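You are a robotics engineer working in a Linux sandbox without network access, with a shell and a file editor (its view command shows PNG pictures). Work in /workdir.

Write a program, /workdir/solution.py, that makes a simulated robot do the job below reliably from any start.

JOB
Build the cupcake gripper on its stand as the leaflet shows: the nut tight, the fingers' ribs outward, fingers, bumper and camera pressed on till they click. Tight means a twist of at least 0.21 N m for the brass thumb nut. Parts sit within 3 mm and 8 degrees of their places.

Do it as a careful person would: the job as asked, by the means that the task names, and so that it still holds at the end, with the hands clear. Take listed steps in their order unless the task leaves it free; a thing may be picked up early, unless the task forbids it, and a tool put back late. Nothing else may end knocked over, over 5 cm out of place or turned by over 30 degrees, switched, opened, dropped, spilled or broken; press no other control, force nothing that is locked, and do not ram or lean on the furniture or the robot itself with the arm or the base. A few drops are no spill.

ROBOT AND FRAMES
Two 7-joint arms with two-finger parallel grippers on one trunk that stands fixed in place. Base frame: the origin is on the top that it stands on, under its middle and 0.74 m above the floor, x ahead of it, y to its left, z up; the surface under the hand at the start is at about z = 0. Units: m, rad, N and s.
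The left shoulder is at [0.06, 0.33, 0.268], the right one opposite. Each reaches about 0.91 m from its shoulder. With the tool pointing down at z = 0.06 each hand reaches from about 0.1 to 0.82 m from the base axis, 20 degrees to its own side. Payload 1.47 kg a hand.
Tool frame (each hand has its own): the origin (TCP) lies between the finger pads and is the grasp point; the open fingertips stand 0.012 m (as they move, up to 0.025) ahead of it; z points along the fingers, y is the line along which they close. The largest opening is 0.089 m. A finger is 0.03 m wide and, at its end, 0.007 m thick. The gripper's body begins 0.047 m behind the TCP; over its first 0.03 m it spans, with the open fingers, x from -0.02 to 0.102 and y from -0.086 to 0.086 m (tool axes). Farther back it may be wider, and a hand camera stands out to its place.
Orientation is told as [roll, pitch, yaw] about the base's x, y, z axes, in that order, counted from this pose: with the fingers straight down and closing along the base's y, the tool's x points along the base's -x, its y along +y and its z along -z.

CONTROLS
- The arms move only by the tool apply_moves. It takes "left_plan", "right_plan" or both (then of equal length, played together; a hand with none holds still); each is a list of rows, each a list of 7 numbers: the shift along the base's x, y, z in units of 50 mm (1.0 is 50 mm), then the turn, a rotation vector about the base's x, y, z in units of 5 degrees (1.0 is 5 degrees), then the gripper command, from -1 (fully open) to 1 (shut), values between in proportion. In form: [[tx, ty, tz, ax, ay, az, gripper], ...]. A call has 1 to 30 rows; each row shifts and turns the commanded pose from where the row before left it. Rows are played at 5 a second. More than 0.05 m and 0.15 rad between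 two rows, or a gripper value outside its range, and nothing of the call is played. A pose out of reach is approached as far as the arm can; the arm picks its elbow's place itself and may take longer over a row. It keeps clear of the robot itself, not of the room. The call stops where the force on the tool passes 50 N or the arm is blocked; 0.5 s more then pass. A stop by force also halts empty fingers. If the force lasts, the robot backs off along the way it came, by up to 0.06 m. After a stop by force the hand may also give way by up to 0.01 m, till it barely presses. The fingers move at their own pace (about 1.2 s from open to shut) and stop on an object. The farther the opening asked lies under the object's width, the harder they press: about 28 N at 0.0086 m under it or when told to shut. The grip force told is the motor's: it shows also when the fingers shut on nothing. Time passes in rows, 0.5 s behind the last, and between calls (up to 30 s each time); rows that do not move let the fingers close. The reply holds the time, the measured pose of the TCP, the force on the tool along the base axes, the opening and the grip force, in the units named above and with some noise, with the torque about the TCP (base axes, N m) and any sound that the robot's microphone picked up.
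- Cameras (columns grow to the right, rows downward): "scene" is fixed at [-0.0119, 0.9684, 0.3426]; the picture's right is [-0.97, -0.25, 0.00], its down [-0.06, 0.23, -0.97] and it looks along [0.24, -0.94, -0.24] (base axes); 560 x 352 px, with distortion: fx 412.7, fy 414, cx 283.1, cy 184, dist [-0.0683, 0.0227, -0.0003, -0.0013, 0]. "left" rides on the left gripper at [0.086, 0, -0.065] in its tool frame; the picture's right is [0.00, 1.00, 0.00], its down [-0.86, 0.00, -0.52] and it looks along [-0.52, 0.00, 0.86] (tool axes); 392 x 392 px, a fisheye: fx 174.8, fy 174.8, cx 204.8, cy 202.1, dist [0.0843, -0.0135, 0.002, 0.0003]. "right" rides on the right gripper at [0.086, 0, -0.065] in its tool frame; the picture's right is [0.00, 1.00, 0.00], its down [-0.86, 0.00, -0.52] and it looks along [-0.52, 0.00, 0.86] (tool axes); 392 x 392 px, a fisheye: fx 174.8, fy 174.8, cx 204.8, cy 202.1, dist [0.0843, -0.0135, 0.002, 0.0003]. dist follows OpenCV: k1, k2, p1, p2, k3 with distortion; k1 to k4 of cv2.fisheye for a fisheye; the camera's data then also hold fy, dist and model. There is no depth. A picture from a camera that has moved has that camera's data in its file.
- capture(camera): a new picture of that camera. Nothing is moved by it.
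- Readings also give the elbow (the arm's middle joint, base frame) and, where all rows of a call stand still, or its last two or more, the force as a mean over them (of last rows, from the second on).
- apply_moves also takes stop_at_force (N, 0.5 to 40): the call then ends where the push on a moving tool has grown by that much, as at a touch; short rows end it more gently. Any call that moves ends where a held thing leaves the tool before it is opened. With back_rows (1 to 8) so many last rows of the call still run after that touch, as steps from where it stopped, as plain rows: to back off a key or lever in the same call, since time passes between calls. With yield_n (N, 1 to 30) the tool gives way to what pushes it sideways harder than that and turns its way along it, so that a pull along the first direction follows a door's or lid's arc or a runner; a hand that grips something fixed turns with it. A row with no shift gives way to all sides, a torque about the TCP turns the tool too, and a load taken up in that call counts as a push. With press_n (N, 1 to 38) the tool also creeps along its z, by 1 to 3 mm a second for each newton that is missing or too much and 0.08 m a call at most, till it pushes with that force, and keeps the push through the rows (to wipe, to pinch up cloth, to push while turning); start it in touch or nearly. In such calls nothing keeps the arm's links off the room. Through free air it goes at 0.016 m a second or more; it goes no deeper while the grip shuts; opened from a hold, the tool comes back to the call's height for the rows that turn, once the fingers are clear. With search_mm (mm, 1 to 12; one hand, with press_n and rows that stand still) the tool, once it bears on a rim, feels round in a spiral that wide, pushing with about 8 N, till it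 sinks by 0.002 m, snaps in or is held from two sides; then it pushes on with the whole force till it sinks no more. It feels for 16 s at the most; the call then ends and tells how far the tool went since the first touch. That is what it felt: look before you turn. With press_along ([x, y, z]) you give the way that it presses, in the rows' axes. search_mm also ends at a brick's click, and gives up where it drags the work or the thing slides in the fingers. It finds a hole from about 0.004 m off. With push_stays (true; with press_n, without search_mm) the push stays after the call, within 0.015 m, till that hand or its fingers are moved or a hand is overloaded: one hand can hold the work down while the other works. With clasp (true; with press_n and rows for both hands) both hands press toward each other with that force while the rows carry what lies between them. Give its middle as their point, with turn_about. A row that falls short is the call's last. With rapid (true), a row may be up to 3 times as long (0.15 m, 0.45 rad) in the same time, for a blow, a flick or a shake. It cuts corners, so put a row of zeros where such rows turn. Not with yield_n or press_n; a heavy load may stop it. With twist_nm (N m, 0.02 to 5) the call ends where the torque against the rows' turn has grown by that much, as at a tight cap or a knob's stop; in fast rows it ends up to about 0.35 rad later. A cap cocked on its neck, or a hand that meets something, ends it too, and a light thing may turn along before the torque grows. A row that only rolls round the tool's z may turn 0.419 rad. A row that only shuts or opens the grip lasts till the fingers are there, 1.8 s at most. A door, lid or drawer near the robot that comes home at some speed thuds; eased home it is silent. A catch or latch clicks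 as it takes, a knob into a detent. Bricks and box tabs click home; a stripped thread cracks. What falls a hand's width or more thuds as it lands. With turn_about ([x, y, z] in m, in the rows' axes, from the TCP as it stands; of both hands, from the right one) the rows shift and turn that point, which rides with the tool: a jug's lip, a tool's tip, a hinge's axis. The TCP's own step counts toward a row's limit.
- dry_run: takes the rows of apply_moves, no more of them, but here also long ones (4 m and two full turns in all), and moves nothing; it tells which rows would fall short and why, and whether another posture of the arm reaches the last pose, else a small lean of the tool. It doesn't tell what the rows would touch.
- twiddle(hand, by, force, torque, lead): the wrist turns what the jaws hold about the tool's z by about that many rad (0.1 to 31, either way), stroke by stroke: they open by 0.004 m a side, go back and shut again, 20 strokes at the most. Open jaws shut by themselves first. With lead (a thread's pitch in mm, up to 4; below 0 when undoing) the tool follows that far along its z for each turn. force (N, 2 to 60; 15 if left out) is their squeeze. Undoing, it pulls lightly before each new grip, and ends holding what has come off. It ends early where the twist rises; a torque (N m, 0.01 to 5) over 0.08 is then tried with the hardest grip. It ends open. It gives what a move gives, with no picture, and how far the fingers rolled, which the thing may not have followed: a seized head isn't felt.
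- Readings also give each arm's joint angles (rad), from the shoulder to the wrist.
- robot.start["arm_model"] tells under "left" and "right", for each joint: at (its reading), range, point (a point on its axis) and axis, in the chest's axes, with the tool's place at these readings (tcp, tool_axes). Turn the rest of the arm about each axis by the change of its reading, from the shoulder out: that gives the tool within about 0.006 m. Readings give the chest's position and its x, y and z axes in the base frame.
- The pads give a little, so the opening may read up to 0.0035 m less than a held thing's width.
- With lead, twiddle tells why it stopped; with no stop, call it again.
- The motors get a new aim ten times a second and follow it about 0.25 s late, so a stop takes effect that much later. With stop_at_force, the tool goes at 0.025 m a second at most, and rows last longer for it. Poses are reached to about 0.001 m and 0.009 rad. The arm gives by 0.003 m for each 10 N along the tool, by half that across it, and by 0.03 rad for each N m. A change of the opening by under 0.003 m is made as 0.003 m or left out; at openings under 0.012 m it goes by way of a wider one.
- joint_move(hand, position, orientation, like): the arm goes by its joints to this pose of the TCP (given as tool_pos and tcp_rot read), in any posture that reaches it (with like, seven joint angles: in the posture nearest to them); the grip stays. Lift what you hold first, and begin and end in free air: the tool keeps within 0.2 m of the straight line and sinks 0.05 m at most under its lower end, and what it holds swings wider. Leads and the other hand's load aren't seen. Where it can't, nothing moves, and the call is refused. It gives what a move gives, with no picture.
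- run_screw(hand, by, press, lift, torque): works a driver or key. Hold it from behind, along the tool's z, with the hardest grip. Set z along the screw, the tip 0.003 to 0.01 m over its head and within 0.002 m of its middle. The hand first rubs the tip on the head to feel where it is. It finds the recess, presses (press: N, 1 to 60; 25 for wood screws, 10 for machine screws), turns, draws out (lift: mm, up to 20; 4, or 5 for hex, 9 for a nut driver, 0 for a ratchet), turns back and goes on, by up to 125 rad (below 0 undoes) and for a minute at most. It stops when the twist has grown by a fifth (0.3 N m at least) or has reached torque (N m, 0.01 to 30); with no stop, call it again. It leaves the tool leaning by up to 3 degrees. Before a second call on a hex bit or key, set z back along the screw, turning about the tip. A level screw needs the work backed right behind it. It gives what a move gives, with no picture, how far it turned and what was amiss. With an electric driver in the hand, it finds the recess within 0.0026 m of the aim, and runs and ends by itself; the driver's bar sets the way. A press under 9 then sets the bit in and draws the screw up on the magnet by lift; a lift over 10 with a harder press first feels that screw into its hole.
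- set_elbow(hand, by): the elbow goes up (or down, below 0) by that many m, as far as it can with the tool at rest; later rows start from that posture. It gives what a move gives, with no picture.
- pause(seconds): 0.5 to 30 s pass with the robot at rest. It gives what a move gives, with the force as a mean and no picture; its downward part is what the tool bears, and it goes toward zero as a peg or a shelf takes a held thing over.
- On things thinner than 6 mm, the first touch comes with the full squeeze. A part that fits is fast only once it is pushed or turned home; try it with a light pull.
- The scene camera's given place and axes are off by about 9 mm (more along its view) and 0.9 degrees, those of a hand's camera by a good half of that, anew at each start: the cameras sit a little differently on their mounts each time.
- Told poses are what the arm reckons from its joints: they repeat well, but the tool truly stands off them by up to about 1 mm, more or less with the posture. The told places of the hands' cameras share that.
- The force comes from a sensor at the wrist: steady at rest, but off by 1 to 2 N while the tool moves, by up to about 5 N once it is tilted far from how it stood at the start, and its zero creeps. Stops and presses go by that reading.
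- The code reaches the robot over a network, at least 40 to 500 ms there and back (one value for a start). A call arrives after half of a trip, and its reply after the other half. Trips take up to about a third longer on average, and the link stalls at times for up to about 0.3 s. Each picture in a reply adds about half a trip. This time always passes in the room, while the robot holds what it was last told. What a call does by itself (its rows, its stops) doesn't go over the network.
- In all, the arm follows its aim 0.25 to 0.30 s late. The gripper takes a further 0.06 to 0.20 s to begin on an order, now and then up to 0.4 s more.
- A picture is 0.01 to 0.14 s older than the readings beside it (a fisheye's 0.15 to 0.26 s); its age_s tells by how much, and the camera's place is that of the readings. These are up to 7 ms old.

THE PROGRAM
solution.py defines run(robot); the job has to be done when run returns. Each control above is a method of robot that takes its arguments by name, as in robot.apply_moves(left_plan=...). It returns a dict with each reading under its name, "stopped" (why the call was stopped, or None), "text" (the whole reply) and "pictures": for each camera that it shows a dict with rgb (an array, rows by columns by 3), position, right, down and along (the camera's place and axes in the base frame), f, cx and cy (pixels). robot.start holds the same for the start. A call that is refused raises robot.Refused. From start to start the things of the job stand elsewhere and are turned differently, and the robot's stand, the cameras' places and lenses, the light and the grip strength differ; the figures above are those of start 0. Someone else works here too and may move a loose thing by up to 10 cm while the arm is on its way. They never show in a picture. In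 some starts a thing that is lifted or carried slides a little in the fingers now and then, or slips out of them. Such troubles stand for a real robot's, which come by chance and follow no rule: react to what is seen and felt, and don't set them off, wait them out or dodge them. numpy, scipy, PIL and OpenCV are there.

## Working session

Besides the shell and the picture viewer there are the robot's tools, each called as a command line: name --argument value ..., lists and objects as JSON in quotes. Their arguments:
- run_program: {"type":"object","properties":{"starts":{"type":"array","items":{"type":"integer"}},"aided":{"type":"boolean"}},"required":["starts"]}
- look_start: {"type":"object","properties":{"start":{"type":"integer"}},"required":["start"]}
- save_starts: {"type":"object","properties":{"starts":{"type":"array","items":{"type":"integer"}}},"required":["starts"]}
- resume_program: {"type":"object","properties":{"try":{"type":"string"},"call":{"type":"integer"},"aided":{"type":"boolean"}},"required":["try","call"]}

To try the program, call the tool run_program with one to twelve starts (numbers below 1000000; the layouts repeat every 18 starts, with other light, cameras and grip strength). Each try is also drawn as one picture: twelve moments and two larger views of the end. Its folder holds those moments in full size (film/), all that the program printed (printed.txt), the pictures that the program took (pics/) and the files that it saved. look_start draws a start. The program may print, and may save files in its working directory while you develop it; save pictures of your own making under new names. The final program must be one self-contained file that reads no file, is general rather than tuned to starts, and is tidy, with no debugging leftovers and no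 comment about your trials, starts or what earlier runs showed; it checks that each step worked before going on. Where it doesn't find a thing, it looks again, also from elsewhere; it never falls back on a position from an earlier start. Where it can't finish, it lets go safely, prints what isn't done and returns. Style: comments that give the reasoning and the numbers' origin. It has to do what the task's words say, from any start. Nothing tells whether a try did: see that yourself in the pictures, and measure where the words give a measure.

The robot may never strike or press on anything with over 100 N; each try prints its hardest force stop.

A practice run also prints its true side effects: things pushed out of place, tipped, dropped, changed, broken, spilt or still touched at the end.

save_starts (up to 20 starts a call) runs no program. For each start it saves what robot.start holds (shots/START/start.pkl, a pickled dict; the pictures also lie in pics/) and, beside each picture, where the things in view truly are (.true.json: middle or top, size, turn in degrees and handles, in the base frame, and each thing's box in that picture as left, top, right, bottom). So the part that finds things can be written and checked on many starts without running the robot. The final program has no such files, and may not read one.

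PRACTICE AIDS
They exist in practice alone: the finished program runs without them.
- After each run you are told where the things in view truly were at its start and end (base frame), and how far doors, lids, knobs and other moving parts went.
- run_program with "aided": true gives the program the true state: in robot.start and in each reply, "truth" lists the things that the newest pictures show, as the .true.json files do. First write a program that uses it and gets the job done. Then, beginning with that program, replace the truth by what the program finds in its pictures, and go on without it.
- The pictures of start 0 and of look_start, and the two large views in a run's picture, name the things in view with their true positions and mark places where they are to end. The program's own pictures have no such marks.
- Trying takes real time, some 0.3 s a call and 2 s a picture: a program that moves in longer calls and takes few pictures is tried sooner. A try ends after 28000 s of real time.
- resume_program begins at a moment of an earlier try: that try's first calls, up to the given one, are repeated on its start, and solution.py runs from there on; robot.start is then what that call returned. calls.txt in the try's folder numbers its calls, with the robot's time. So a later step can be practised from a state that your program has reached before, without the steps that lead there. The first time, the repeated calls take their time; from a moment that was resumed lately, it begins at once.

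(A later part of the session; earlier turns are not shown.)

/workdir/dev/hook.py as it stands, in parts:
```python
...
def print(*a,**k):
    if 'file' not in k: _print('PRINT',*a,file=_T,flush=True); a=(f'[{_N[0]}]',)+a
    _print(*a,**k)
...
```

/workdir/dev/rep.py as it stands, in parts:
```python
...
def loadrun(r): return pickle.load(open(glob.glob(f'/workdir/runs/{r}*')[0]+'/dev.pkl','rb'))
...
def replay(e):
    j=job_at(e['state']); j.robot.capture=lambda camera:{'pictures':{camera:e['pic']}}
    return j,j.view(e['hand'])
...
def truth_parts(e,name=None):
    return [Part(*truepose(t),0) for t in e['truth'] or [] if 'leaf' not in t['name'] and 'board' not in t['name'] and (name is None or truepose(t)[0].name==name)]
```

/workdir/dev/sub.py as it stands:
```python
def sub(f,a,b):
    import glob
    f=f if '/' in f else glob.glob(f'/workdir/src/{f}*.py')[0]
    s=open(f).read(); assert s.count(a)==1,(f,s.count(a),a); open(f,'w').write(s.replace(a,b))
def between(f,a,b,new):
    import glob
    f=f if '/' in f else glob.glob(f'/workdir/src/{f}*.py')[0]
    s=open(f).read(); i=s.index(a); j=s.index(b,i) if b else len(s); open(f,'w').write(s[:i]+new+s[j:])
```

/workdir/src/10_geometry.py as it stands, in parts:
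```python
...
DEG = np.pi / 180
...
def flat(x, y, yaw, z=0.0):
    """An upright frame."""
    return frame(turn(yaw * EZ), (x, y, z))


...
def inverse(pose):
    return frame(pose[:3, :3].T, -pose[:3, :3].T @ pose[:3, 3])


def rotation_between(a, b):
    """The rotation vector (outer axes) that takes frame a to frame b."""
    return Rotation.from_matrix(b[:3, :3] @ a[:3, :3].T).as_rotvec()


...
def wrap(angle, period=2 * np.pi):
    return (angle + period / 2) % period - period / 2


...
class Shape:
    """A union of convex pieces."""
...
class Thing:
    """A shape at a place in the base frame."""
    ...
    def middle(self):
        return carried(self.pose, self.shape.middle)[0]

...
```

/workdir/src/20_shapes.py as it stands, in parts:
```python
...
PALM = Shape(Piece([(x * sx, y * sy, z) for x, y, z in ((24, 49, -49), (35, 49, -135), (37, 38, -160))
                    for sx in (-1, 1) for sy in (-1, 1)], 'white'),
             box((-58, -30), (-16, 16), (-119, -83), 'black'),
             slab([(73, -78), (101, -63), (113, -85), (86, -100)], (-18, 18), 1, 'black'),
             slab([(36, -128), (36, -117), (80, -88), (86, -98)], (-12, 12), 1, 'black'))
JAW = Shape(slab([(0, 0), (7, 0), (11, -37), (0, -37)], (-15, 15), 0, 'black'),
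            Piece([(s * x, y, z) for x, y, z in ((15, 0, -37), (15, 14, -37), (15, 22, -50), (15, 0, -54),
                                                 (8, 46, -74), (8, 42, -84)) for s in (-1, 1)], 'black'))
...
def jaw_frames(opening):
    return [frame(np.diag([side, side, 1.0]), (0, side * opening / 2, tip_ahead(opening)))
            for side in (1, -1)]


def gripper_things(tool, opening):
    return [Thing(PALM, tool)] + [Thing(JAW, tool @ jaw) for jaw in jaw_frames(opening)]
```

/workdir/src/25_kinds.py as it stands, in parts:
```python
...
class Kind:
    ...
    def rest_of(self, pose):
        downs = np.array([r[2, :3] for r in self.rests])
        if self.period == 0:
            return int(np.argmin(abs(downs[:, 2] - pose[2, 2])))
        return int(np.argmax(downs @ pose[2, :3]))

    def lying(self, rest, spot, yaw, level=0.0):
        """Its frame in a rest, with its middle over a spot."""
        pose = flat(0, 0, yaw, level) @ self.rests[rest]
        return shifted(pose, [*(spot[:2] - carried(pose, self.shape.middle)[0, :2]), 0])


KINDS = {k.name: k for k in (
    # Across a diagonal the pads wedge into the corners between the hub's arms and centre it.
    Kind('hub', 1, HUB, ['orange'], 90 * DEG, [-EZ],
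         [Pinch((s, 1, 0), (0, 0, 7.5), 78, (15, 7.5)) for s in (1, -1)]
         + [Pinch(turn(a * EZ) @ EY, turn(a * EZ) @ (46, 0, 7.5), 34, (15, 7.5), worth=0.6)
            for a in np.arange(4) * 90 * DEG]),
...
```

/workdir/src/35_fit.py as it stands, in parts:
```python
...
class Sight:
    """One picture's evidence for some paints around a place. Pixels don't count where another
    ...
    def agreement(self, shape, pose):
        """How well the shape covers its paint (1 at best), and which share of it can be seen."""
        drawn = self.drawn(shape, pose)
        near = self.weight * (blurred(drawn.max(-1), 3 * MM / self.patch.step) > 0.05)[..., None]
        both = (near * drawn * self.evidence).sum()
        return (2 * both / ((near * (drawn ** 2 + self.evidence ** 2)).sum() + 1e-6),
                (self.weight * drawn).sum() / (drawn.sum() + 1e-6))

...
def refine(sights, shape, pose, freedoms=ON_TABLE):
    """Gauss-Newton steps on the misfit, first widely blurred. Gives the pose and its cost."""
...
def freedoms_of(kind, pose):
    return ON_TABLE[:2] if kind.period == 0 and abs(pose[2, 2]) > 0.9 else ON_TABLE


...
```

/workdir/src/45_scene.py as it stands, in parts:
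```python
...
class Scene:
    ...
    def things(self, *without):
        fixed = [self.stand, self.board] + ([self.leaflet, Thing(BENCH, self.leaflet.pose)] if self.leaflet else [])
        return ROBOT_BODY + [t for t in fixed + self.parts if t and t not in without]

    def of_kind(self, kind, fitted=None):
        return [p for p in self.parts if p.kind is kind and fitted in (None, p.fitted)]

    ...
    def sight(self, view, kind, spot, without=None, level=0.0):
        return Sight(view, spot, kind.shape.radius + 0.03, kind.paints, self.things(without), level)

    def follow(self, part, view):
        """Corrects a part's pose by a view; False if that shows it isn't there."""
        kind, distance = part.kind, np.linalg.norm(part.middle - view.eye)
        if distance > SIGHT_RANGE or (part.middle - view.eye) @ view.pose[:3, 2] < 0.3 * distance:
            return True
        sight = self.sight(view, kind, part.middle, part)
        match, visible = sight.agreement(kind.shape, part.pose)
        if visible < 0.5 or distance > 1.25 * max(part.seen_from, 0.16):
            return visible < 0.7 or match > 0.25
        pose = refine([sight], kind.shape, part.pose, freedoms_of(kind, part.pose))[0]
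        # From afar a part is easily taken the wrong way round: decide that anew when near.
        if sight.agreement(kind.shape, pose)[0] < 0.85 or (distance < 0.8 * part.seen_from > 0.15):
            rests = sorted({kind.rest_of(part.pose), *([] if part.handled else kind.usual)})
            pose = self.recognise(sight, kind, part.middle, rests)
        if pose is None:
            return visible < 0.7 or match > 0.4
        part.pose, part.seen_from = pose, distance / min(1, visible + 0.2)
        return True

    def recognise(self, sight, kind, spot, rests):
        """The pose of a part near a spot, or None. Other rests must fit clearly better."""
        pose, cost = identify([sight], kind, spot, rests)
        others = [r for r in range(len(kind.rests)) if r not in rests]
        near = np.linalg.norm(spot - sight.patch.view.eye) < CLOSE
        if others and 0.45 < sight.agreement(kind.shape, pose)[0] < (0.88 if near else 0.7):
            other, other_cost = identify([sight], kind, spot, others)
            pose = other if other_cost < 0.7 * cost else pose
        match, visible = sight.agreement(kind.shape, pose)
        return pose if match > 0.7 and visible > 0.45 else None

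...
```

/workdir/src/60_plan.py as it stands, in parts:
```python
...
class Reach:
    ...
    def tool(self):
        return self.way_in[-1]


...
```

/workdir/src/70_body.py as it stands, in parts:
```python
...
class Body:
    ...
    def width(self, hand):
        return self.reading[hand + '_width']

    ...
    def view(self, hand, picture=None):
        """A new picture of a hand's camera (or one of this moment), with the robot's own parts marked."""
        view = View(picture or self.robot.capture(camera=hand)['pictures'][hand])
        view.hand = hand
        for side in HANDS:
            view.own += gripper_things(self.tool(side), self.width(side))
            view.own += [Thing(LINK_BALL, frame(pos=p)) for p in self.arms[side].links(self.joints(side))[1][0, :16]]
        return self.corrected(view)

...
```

View /workdir/tmp/a.png

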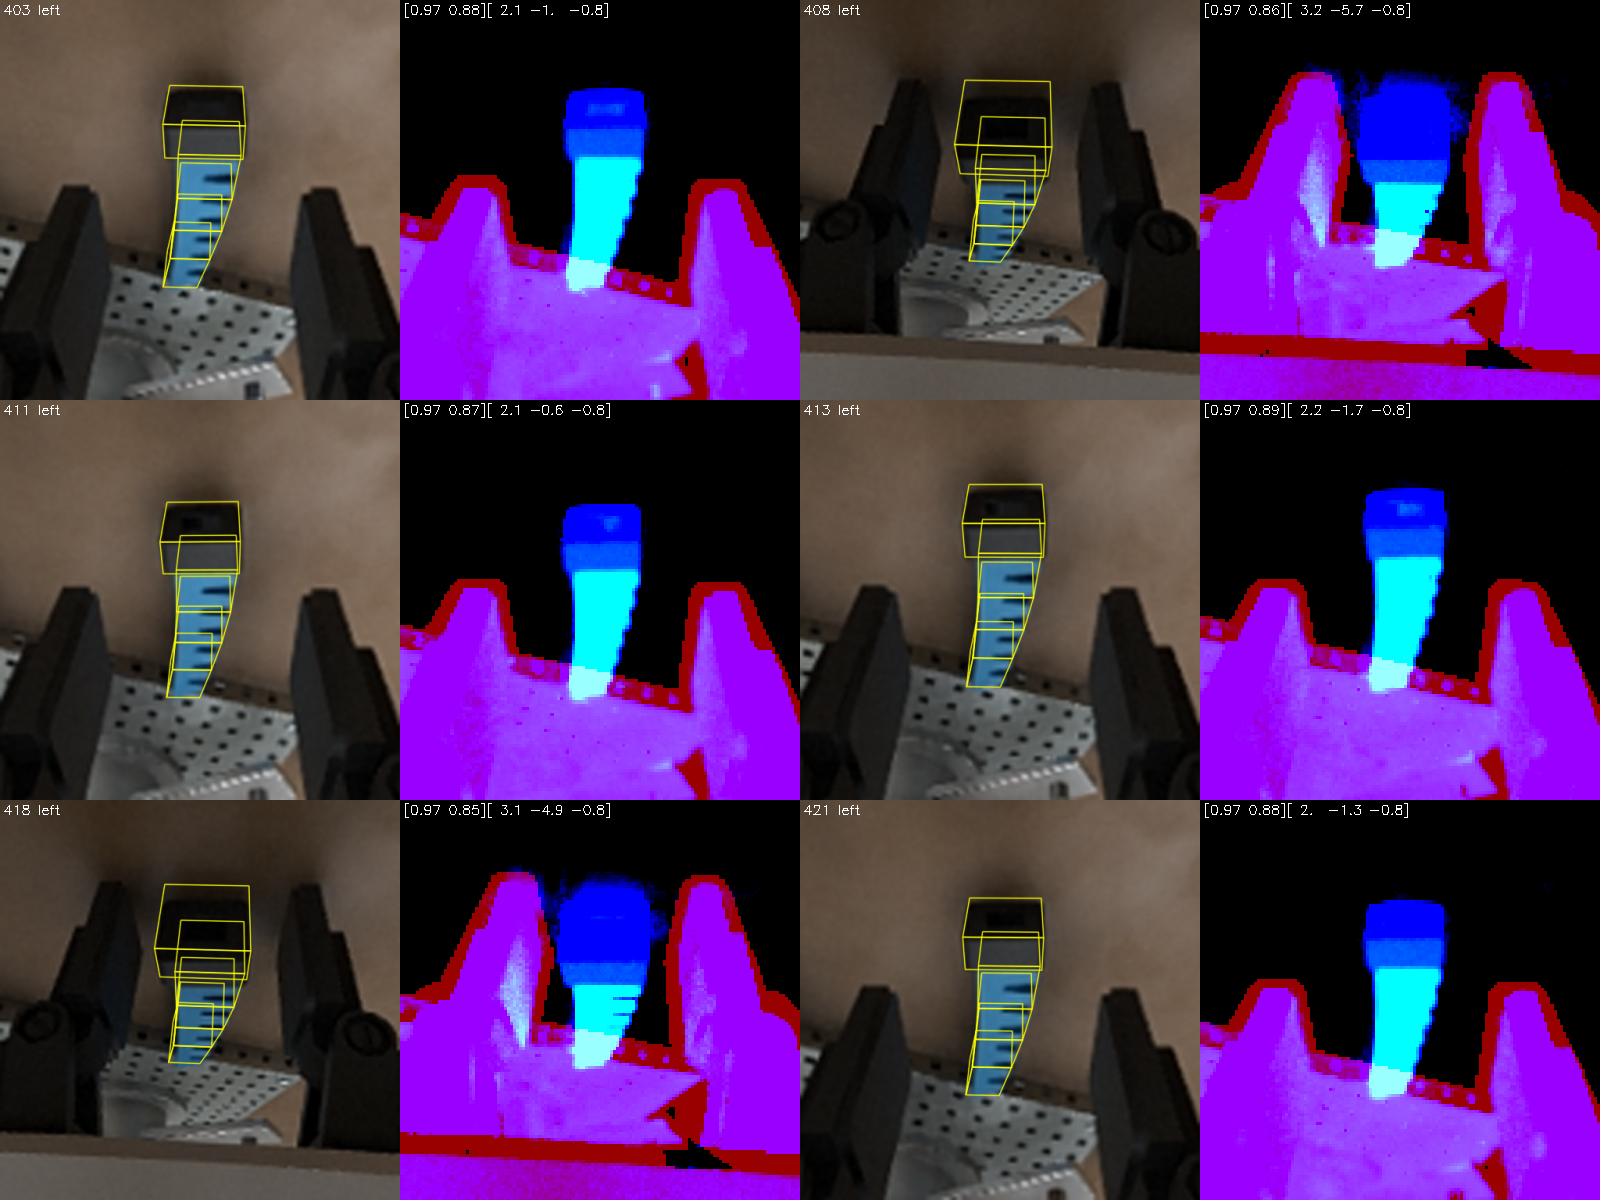

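```bash
cd /workdir && export OMP_NUM_THREADS=1; python3 - <<'E'
exec(open('dev/sub.py').read())
sub('20','''def gripper_things(tool, opening):
    return [Thing(PALM, tool)] + [Thing(JAW, tool @ jaw) for jaw in jaw_frames(opening)]''','''def gripper_things(tool, opening, palm=PALM):
    return [Thing(palm, tool)] + [Thing(JAW, tool @ jaw) for jaw in jaw_frames(opening)]''')
sub('20',"JAW = Shape(","BARE_PALM = Shape(PALM.pieces[0])        # without the camera\nJAW = Shape(")
sub('70',"gripper_things(self.tool(side), self.width(side))","gripper_things(self.tool(side), self.width(side), BARE_PALM if side == hand else PALM)")
sub('25','''    def lying(self''','''    def twin(self, pose, old):
        """Of the poses that look the same as one, the nearest to an older one."""
        angle = rotation_between(pose, old) @ pose[:3, 2]
        return pose @ flat(0, 0, angle - (wrap(angle, self.period) if self.period else 0))

    def lying(self''')
between('45',"        if visible < 0.5 or distance > 1.25","    def recognise",'''        distance /= min(1, visible + 0.3)       # a view of half of it is worth less
        if visible < 0.4 or distance > max(part.seen_from, 0.2):
            return visible < 0.7 or match > 0.25
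        pose = refine([sight], kind.shape, part.pose, freedoms_of(kind, part.pose))[0]
        # From afar a part is easily taken the wrong way round: decide that anew when nearer.
        if sight.agreement(kind.shape, pose)[0] < 0.85 or distance < 0.8 * part.seen_from:
            rests = sorted({kind.rest_of(part.pose), *([] if part.handled else kind.usual)})
            pose = self.recognise(sight, kind, part.middle, rests)
        if pose is None:
            return visible < 0.7 or match > 0.4
        part.pose, part.seen_from = kind.twin(pose, part.pose), distance
        return True

''')
E
cat > tmp/t.py <<'E'
exec(open('dev/rep.py').read())
D=loadrun('014'); R=[]
for e in D['log']:
    if not e['truth'] or e['state']['stand'] is None or e['n']<35: continue
    j,v=replay(e)
    for T in truth_parts(e,'finger'):
        d=np.linalg.norm(T.middle-v.eye)
        if d>0.26: continue
        p=min(j.scene.of_kind(KINDS['finger']),key=lambda p:np.linalg.norm(p.middle-T.middle))
        s=j.scene.sight(v,p.kind,p.middle,p); 
        if s.agreement(p.shape,p.pose)[1]<0.6: continue
        o=[]
        for paints in(['blue','cool'],['blue']):
            s=Sight(v,p.middle,p.shape.radius+.03,paints,j.scene.things(p)); pose=refine([s],p.shape,p.pose)[0]; E=inverse(T.pose)@pose
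            o+=[E[0,3]*1000,E[2,3]*1000,Rotation.from_matrix(E[:3,:3]).as_rotvec()[1]/DEG]
        if e['n']<425: print(e['n'],e['hand'][0],T.middle[:2].round(2),'d%.2f'%d,np.round(o,1))
E
python3 tmp/t.py
```

```text
143 r [0.13 0.04] d0.24 [ 0.2 -1.7 -1.6  0.6 -2.6 -1.2]
173 l [ 0.33 -0.05] d0.24 [-1.   0.2 -0.8 -0.8 -2.7 -0.6]
178 l [ 0.33 -0.05] d0.25 [-1.2  0.3 -0.8 -1.  -3.1 -0.4]
232 r [0.13 0.04] d0.22 [-1.8 -0.4 -0.5 -2.7 -2.5  0.9]
232 r [ 0.22 -0.1 ] d0.25 [-1.6 -0.4 -0.8 -1.9 -4.1 -0.1]
234 r [0.13 0.04] d0.26 [-1.2 -1.  -0.7 -2.  -3.3  0.5]
243 l [0.13 0.04] d0.17 [-0.3 -1.  -1.3 -0.1 -2.6 -1.3]
243 l [ 0.22 -0.1 ] d0.13 [ 0.3 -0.4 -2.  -0.7 -1.4 -1.2]
250 l [0.13 0.04] d0.12 [ 2.7 -0.8 -2.9  1.1 -1.9 -3.7]
256 l [0.13 0.04] d0.21 [-1.   0.5 -0.5 -2.1 -1.   0.8]
256 l [ 0.22 -0.1 ] d0.23 [-0.9 -1.4 -0.8 -1.4 -3.8  0. ]
264 r [0.13 0.04] d0.18 [-0.6 -0.5 -0.9 -0.5 -2.9 -0.8]
264 r [ 0.22 -0.1 ] d0.15 [-1.5  0.1 -1.3 -2.7 -1.   0.3]
269 r [0.13 0.04] d0.14 [ 1.4 -0.2 -3.   0.6 -1.7 -2.8]
269 r [ 0.22 -0.1 ] d0.10 [-0.2  0.3 -3.1 -1.7 -0.7 -3.3]
275 r [0.13 0.04] d0.22 [-1.6 -0.4 -0.5 -2.5 -2.5  0.7]
275 r [ 0.22 -0.1 ] d0.25 [-2.   0.1 -0.7 -2.6 -3.2  0.5]
277 r [0.13 0.04] d0.26 [-1.5 -0.2 -0.3 -2.1 -2.9  0.6]
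285 l [0.13 0.04] d0.15 [-0.5 -0.7 -1.1 -0.5 -2.6 -0.8]
285 l [ 0.22 -0.1 ] d0.15 [ 0.4 -0.4 -2.  -1.5 -1.5 -0.1]
289 l [0.13 0.04] d0.11 [ 2.1 -1.2 -3.1  1.4 -3.1 -2.9]
381 r [ 0.33 -0.05] d0.25 [-0.8 -1.  -0.6 -2.5 -4.8  2.5]
384 r [ 0.33 -0.05] d0.22 [-0.8 -2.1 -0.8 -3.7 -5.2  3.7]
403 l [ 0.33 -0.05] d0.17 [-0.6 -1.6 -1.6 -1.3 -4.3  0.1]
403 l [ 0.22 -0.1 ] d0.20 [-1.3 -0.  -0.9 -1.7 -2.  -0.1]
408 l [ 0.33 -0.05] d0.13 [ 0.3 -6.3 -2.  -0.9 -4.5 -0.3]
408 l [ 0.22 -0.1 ] d0.17 [-1.  -0.7 -1.5 -1.2 -1.9 -1. ]
411 l [ 0.33 -0.05] d0.18 [-0.8 -1.2 -1.4 -1.3 -4.1 -0.2]
411 l [ 0.22 -0.1 ] d0.21 [-1.4  0.  -0.9 -1.5 -1.7 -0.3]
413 l [ 0.33 -0.05] d0.17 [-0.6 -2.3 -1.4 -1.4 -4.1  0. ]
413 l [ 0.22 -0.1 ] d0.20 [-1.5 -0.2 -1.  -1.5 -1.9 -0.5]
418 l [ 0.33 -0.05] d0.13 [-0.1 -5.5 -1.7 -1.2 -4.7 -0.2]
418 l [ 0.22 -0.1 ] d0.17 [-0.7 -0.6 -1.5 -1.1 -1.9 -0.9]
421 l [ 0.33 -0.05] d0.18 [-0.4 -1.8 -1.6 -1.3 -4.3  0.1]
421 l [ 0.22 -0.1 ] d0.21 [-1.7 -0.3 -0.8 -1.8 -2.  -0.3]
```

```bash
cd /workdir && ls && wc -l src/*.py && cat src/80_job.py
```

```text
dev
pics
runs
shots
solution.py
src
start0
tmp
    1 src/00_head.py
  152 src/10_geometry.py
   77 src/20_shapes.py
  100 src/25_kinds.py
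  141 src/30_view.py
  100 src/35_fit.py
  167 src/40_finders.py
  119 src/45_scene.py
  229 src/50_arm.py
  261 src/60_plan.py
   99 src/70_body.py
  435 src/80_job.py
 1881 total


# --------------------------------------------------------------------------
# The job
# --------------------------------------------------------------------------

TOUCH = 5           # N; the wrist's reading wanders by 1 to 2 N while the tool moves
TIGHT = 0.30        # N m; 0.21 is asked, and the wrist's reading has some hundredths of noise
PITCH = 2           # mm, of the stud's thread


class Job:
    def __init__(self, robot):
        self.robot, self.body, self.scene = robot, Body(robot), Scene()
        self.held = None        # (hand, part, pinch, grip)
        self.failed = []        # (hand, tool pose) that turned out not to work
        self.viewed = []        # (hand, tool pose) of the looks of one search
        # An idle arm waits high up, turned 70 degrees to its own side.
        self.rest = {hand: np.array([arm.azimuth(arm.shoulder + turn(side * 70 * DEG * EZ) @ EX), *HIGH_POSTURE, 0.0])
                     for (hand, arm), side in zip(self.body.arms.items(), (1, -1))}
        self.parked = {hand: self.body.balls(other, self.rest[other]) for hand, other in zip(HANDS, HANDS[::-1])}
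        self.active = None

    # ---- getting about

    def room(self, hand):
        body, other = self.body, HANDS[1 - HANDS.index(hand)]
        load = None
        if self.held and self.held[0] == hand:
            load = carried(inverse(self.held[3]), self.held[1].kind.skin)
        return Room(body.arms[hand], self.scene.things(), body.width(hand), load, body.balls(other, body.joints(other)))

    def travel(self, hand, posture):
        if abs(self.body.joints(hand) - posture).max() < 0.01:
            return
        way = self.room(hand).route(self.body.joints(hand), posture)
        if way is None:
            raise Retry(f'the {hand} arm has no free way')
        for stop in way[1:]:
            try:
                stopped = self.body.swing(hand, stop)
            except self.robot.Refused as refusal:
                stopped = refusal
            if stopped:
                raise Retry(f'the {hand} arm stopped on its way: {stopped}')

    def park(self, hand):
        if abs(self.body.joints(hand) - self.rest[hand])[:6].max() > 0.1:
            self.travel(hand, np.r_[self.rest[hand][:6], np.clip(self.body.joints(hand)[6], -2.5, 2.5)])

    def bring(self, hand, posture):
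        """One arm works at a time; the other makes way first."""
        self.park(HANDS[1 - HANDS.index(hand)])
        self.active = hand
        try:
            self.travel(hand, posture)
        except Retry:
            self.failed.append((hand, self.body.arms[hand].chain(posture)[0][0]))
            raise

    # ---- looking

    def view(self, hand):
        view = self.body.view(hand)
        if self.held:
            view.own.append(Thing(self.held[1].shape, self.body.tool(self.held[0]) @ inverse(self.held[3])))
        return view

    def look(self, hand):
        view = self.view(hand)
        self.scene.update(view)
        return view

    def lookout(self, hand, target, distance, yaw, lean=0.0):
        """A posture in which a hand's camera has a free sight of a target, and its cost; or None."""
        arm = self.body.arms[hand]
        outward = unit((target - arm.shoulder) * (1, 1, 0))
        rot = turn(lean * np.cross(outward, EZ)) @ turn(yaw * EZ) @ FINGERS_DOWN
        # The fingers begin 38 degrees to one side of the tool's axis, the lens ends 30 to the other.
        eye = target + distance * rot @ unit((0.15, 0, -1))
        tool = frame(rot, eye - rot @ CAMERA_AT)
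        room = Room(arm, self.scene.things(), OPEN, None, self.parked[hand])
        line = np.linspace(target + 0.06 * unit(eye - target), eye, 25)
        tall = [t for t in room.things if t is not self.scene.stand and t.shape.radius > 0.12]
        if has_failed(self.failed + self.viewed, hand, tool) or room.hand_gaps(tool[None])[0] < 0.03 \
                or gaps(line[None], 0, tall, table=False)[0] < 0.015:
            return None
        q = arm.postures(tool)[:6]
        q = q[room.body_gaps(q) > 0.02] if len(q) else q
        if not len(q):
            return None
        way = np.linalg.norm((q[0] - self.body.joints(hand)) * (1, 1, 1, 1, 0.5, 0.5, 0.2))
        return q[0], arm.strain(q[0]) + 0.5 * way + (hand != self.active)

    def look_at(self, target, distance):
        """Looks at a place from the handiest side that it hasn't lately been looked at from."""
        for lean in np.array([0, 25, -25, 45]) * DEG:
            options = [(*found, hand) for hand in HANDS for yaw in np.arange(0, 360, 45) * DEG
                       for found in [self.lookout(hand, target, distance, yaw, lean)] if found]
            for posture, _, hand in sorted(options, key=lambda option: option[1])[:3]:
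                try:
                    self.bring(hand, posture)
                except Retry:
                    continue
                self.body.set_jaws(hand, max(self.body.asked[hand], 0.06))
                self.viewed.append((hand, self.body.tool(hand)))
                return self.look(hand)
        return None

    def find_stand(self):
        """Finds the stand and the leaflet, and calibrates both hand cameras on the stand's plate."""
        body, scene = self.body, self.scene
        views = [body.view(hand, self.robot.start['pictures'][hand]) for hand in HANDS]
        for centre in self.plate_places(views):
            scene.stand = Thing(Shape(rod(110, (0, 125), 'metal')), flat(*centre[:2], 0))
            scene.leaflet = find_leaflet(views, scene.stand)
            results = []
            for hand in HANDS:
                results.append(self.calibrate_hand(hand, centre, views))
                if results[-1] is None:
                    break
            else:
                break
        else:
            raise GiveUp('the stand was not found')
        places = [plate[:3, 3] for _, plate, _ in results]
        for hand, (correction, _, _), place in zip(HANDS, results, places):
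            body.correction[hand], body.bias[hand] = correction, place - np.mean(places, axis=0)
        views = [body.corrected(view) for view in views]
        scene.stand = Thing(STAND, shifted(bracket_side(*results[0][1:]), -body.bias[HANDS[0]]))
        scene.leaflet = find_leaflet(views, scene.stand) or scene.leaflet
        scene.board = find_board(views, scene.things())
        for view in sorted(views, key=lambda v: v.eye[2]):
            scene.update(view)

    def plate_places(self, views):
        """Likely places of the plate, the best first; when they run out, the table is viewed anew from high up."""
        tried = []
        for target in (None, (0.35, 0), (0.35, 0.3), (0.35, -0.3), (0.6, 0)):
            if target is not None:
                self.scene.stand = None
                options = [(found[0], hand) for hand in HANDS for yaw in np.arange(0, 360, 90) * DEG
                           for found in [self.lookout(hand, np.array([*target, 0]), 0.48, yaw)] if found]
                for posture, hand in options[:1]:
                    self.bring(hand, posture)
                    views.append(self.view(hand))
            for _, place in sorted((g for view in views for g in plate_guesses(view)), key=lambda g: -g[0]):
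                if all(np.linalg.norm(place - other) > 0.06 for other in tried):
                    tried.append(place)
                    yield place

    def calibrate_hand(self, hand, centre, views):
        """Views the plate from all round till the camera's error is known."""
        own = []
        for offset, distance in ((0, 0.24), (30, 0.27), (15, 0.31)):
            # The plate lies to the picture's left and right in turn: in views that only
            # circle it, a roll of the camera looks just like a turn of the plate.
            aims = [(centre + (-1) ** n * 0.055 * turn(yaw * EZ) @ EY, yaw)
                    for n, yaw in enumerate(np.arange(offset, 360, 60) * DEG)]
            found = [self.lookout(hand, aim, distance, yaw) or self.lookout(hand, aim, distance, yaw, 20 * DEG)
                     for aim, yaw in aims]
            postures = sorted((f[0] for f in found if f), key=lambda q: q[6])
            for posture in postures[::1 if self.body.joints(hand)[6] < 0 else -1]:
                try:
                    self.bring(hand, posture)
                except Retry:
                    continue
                own.append(self.view(hand))
                views.append(own[-1])
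                self.scene.leaflet = self.scene.leaflet or find_leaflet(views, self.scene.stand)
            result = calibrate(own, centre)
            if result or not any(hole_grid(hole_spots(view, centre)) for view in own):
                return result
        return None

    def search(self, enough):
        """Looks over the parts of the table that haven't been seen, near the stand first, till
        `enough` holds; then once more over all of it from lower down."""
        scene = self.scene
        from_shoulder = np.min([np.linalg.norm((CELLS - arm.shoulder)[..., :2], axis=-1) for arm in self.body.arms.values()], axis=0)
        worth = np.exp(-np.linalg.norm(CELLS - scene.stand.pose[:3, 3], axis=-1) / 0.3) * (from_shoulder < 0.9)
        for distance in (0.4, 0.28):
            for _ in range(25):
                if enough():
                    return True
                # Parts lie on the table, so only cells within 0.2 m of some that are known to be of it count.
                wanted = ~scene.seen & (scene.clearance() > 0.015) & ndimage.binary_dilation(scene.bare, iterations=10)
                if not (wanted * worth).any():
                    break
                target = CELLS[np.unravel_index((wanted * blurred(wanted * worth, 4)).argmax(), wanted.shape)]
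                self.look_at(target, distance)
                scene.seen |= np.linalg.norm(CELLS - target, axis=-1) < 0.07
            scene.seen[:] = False
        return enough()

    # ---- taking and leaving

    def seats(self, step):
        """The frames in which the step's part may end."""
        name, stand = step.kind.name, self.scene.stand.pose
        hub = next((p.pose for p in self.scene.of_kind(KINDS['hub'], fitted=True)), stand @ flat(0, 0, 45 * DEG))
        quarters = [flat(*hub[:2, 3], yaw_of(hub) + k * 90 * DEG, step.seat) for k in range(4)]
        if name == 'hub':
            return quarters
        if name in ('mount', 'finger'):     # their x axes point outward: tongues in, ribs out
            taken = [p.pose[:3, 3] for p in self.scene.of_kind(step.kind, fitted=True)]
            slots = [q @ flat(SLOT_RADIUS, 0, 0) for q in quarters]
            return [s for s in slots if all(np.linalg.norm(s[:3, 3] - t) > 0.02 for t in taken)]
        return [stand @ flat(PEG_RADIUS * (name == 'camera'), 0, k * 30 * DEG, step.seat) for k in range(12)]

    def planner(self, part):
        return Planner(self.body.arms, self.parked, self.scene.things(part), self.scene.stand,
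                       self.scene.free_spots(part), self.failed)

    def choose(self, step):
        """The next part of a step, seen from close by, and its next move."""
        scene, passed_over = self.scene, []
        self.viewed.clear()

        def candidates():
            return [p for p in scene.of_kind(step.kind, fitted=False) if p not in passed_over]
        while candidates() or (not passed_over and self.search(candidates)):
            part = min(candidates(), key=lambda p: np.linalg.norm(p.middle - scene.stand.pose[:3, 3]) - p.handled)
            for distance in (0.2, 0.24):
                if part in scene.parts and part.seen_from > CLOSE:
                    self.look_at(part.middle, distance)
            move = part in scene.parts and self.planner(part).next_move(part, step, self.seats(step))
            if move:
                return part, move
            if part in scene.parts:
                passed_over.append(part)
        if passed_over and self.failed:
            self.failed.clear()
            raise Retry(f'no untried grip is left for the {step.kind.name}')
        raise GiveUp(f'no {step.kind.name} was found' + (' that a hand can take' if passed_over else ''))

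    def take(self, part, move):
        body, visit, hand = self.body, move.take, move.take.hand
        planned = part.pose
        self.bring(hand, visit.first)
        body.set_jaws(hand, visit.opening)
        self.look(hand)
        self.check_unmoved(part, planned, 4 * MM)
        way_in = [part.pose @ inverse(planned) @ pose for pose in visit.way_in]
        if self.room(hand).hand_gaps(through(way_in, 5 * MM)).min() < 0.3 * MM:
            raise Retry(f'there is less room at the {part.kind.name} than it seemed')
        try:
            self.approach(hand, way_in)
            aimed = part.pose
            self.look(hand)
            self.check_unmoved(part, aimed, 3 * MM)
            # The jaws centre the part between them; along the pads it stays where it is.
            offset = (inverse(part.pose @ move.grip) @ body.tool(hand))[:3, 3] * (1, 0, 1)
            body.set_jaws(hand, 0)
            if not self.holds(hand, move.pinch):
                part.seen_from, part.handled = 1, True
                self.failed.append((hand, visit.tool))
                raise Retry(f'the jaws shut to {body.width(hand) / MM:.1f} mm on the {part.kind.name}')
        except Retry:
            body.set_jaws(hand, visit.opening)
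            for pose in way_in[-2::-1]:
                body.move(hand, pose)
            raise
        self.scene.parts.remove(part)
        part.handled = True
        self.held = hand, part, move.pinch, move.grip @ frame(pos=offset)
        for pose in visit.way_out[1:]:
            body.move(hand, part.pose @ inverse(planned) @ pose)
        self.check_held()

    def check_unmoved(self, part, pose, by):
        if part not in self.scene.parts \
                or np.linalg.norm(carried(part.pose, part.shape.corners) - carried(pose, part.shape.corners), axis=1).max() > by:
            raise Retry(f'the {part.kind.name} is not where it was')

    def approach(self, hand, way):
        """Goes along a way, ready to stop at a touch; the last 12 mm from a settled pose, and slowly."""
        body, end = self.body, way[-1]
        short = shifted(end, 0.012 * unit(way[-2][:3, 3] - end[:3, 3]))
        stopped = any(body.move(hand, pose, stop_at_force=TOUCH) for pose in way[1:-1]) \
            or body.settle(hand, short, stop_at_force=TOUCH) or body.settle(hand, end, step=3 * MM, stop_at_force=TOUCH)
        if body.off(hand, end) > 2.5 * MM:
            self.failed.append((hand, end))
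            raise Retry('the hand touched something on its way in' if stopped else 'the arm fell short')

    def holds(self, hand, pinch):
        return pinch.reads - 4 * MM < self.body.width(hand) < pinch.width + 3 * MM

    def check_held(self):
        hand, part, pinch, _ = self.held
        if not self.holds(hand, pinch):
            raise Retry(f'the {part.kind.name} is no longer held as it was')

    def carry(self, visit, goal):
        """Brings the held part over its goal; gives the tool's pose at the goal."""
        hand, _, _, grip = self.held
        self.travel(hand, visit.first)
        self.check_held()
        return goal @ grip

    def let_go(self, visit, pose):
        """Opens the jaws on a part that now has that pose, and backs off."""
        hand, part, _, _ = self.held
        self.body.set_jaws(hand, visit.opening)
        self.held, part.pose = None, pose
        self.scene.parts.append(part)
        self.body.move(hand, shifted(self.body.tool(hand), visit.way_out[-1][:3, 3] - visit.tool[:3, 3]))

    def set_down(self, visit, goal):
        body, (hand, part, _, grip) = self.body, self.held
        tool = self.carry(visit, goal)
        body.move(hand, shifted(tool, 8 * MM * EZ), stop_at_force=TOUCH)
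        body.move(hand, shifted(tool, -3 * MM * EZ), step=1.5 * MM, stop_at_force=3)
        self.let_go(visit, shifted(goal, (body.tool(hand) - tool)[:3, 3] * (1, 1, 0)))
        part.seen_from = 0.2
        self.look(hand)

    def put_on(self, step, move):
        """Brings the held part into its place, feeling for it where it meets the rim."""
        body, (hand, part, _, grip) = self.body, self.held
        tool = self.carry(move.leave, move.goal)
        self.view(hand)
        body.clicked = False
        body.settle(hand, shifted(tool, (step.rim - step.depth + 6 * MM) * EZ), stop_at_force=TOUCH)
        body.move(hand, shifted(tool, -MM * EZ), step=2.5 * MM, stop_at_force=4)
        for spiral in (3, 5, None):
            self.check_held()
            above = body.tool(hand)[2, 3] - tool[2, 3]
            if above < 3 * MM and (body.clicked or not step.clicks):
                break
            if spiral is None:
                body.move(hand, move.leave.way_in[0])
                raise Retry(f'the {part.kind.name} stays {above / MM:.0f} mm above its place')
            body.play(hand, np.zeros((3, 6)), press_n=step.press, search_mm=spiral, press_along=[0, 0, -1])
        part.fitted = True
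        self.let_go(move.leave, shifted(move.goal, (step.seat - step.depth) * EZ))
        self.inspect(hand, part)

    def inspect(self, hand, part):
        """Looks at the stand: follows the hub's play, and checks that a part is seen in its place."""
        scene, view = self.scene, self.look(hand)
        hub = scene.of_kind(KINDS['hub'], fitted=True)[0]
        sight = scene.sight(view, hub.kind, hub.middle, hub, level=hub.pose[2, 3])
        pose = refine([sight], HUB, hub.pose)[0]
        match, visible = sight.agreement(HUB, pose)
        if match > 0.8 and visible > 0.3 and np.linalg.norm(pose[:3, 3] - hub.pose[:3, 3]) < 3 * MM:
            for rider in [p for p in scene.parts if p.fitted and p.kind.name in ('mount', 'finger')]:
                rider.pose = pose @ inverse(hub.pose) @ rider.pose
            hub.pose = pose
        sight = scene.sight(view, part.kind, part.middle, part, level=part.pose[2, 3] + 0.012)
        return sight.agreement(part.shape, part.pose)

    def tighten(self):
        """Runs the nut down with the hand that put it on, and then tries its twist."""
        body, hand = self.body, self.active
        nut = self.scene.of_kind(KINDS['nut'], fitted=True)[0]
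        step = next(s for s in STEPS if s.kind is nut.kind)
        rot = body.tool(hand)[:3, :3]
        above = frame(turn(yaw_of(frame(rot @ FINGERS_DOWN)) * EZ) @ FINGERS_DOWN,
                      [*nut.pose[:2, 3], step.depth + step.tips[0] + tip_ahead(0.029)])
        body.set_jaws(hand, 0.042)
        self.approach(hand, [shifted(above, 0.05 * EZ), above])
        for _ in range(5):
            stopped = body.call('twiddle', hand=hand, by=14, force=15, torque=TIGHT, lead=PITCH)
            if stopped:
                break
        body.asked[hand] = 0.042
        body.set_jaws(hand, 0)
        stopped = body.play(hand, [np.r_[0, 0, 0, -1.5 * DEG * EZ]] * 10, twist_nm=TIGHT - 0.04)
        body.set_jaws(hand, 0.044)
        body.move(hand, shifted(body.tool(hand), 0.07 * EZ))
        self.inspect(hand, nut)
        if not stopped:
            raise GiveUp('the nut did not get tight')

    def recover(self):
        """After a mishap: puts down what is still held, and frees the hand."""
        if not self.held:
            return
        body, (hand, part, pinch, grip) = self.body, self.held
        if body.width(hand) < 4 * MM:
            self.held = None
            self.scene.seen[:] = False
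            body.set_jaws(hand, 0.06)
            self.look(hand)
            return
        planner = self.planner(part)
        rest = part.kind.rest_of(body.tool(hand) @ inverse(grip))
        for visit, goal in planner.places(hand, part.kind, pinch, grip, rest, body.joints(hand)):
            try:
                return self.set_down(visit, goal)
            except Retry:
                if not self.held or not self.holds(hand, pinch):
                    return self.recover()

    def fit(self, step):
        """Gets one part of a step into its place."""
        for _ in range(14):
            try:
                part, move = self.choose(step)
                self.take(part, move)
                if move.final:
                    return self.put_on(step, move)
                self.set_down(move.leave, move.goal)
            except Retry as trouble:
                print(f'Trying again: {trouble}.')
                self.recover()
        raise GiveUp(f'the {step.kind.name} would not go into its place')

    def build(self):
        if not self.scene.stand:
            self.find_stand()
            self.search(lambda: not self.scene.missing())
        for step in STEPS:
            while len(self.scene.of_kind(step.kind, fitted=True)) < step.kind.count:
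                self.fit(step)
                if step.kind.name == 'nut':
                    self.tighten()

    def clear_hands(self):
        for hand in HANDS:
            try:
                self.park(hand)
            except Retry as trouble:
                print(f'The hand stays where it is: {trouble}.')


def run(robot):
    job = Job(robot)
    try:
        job.build()
        print('The gripper is built.')
    except (GiveUp, Retry) as trouble:
        print(f'Not finished: {trouble}.')
    job.clear_hands()
```

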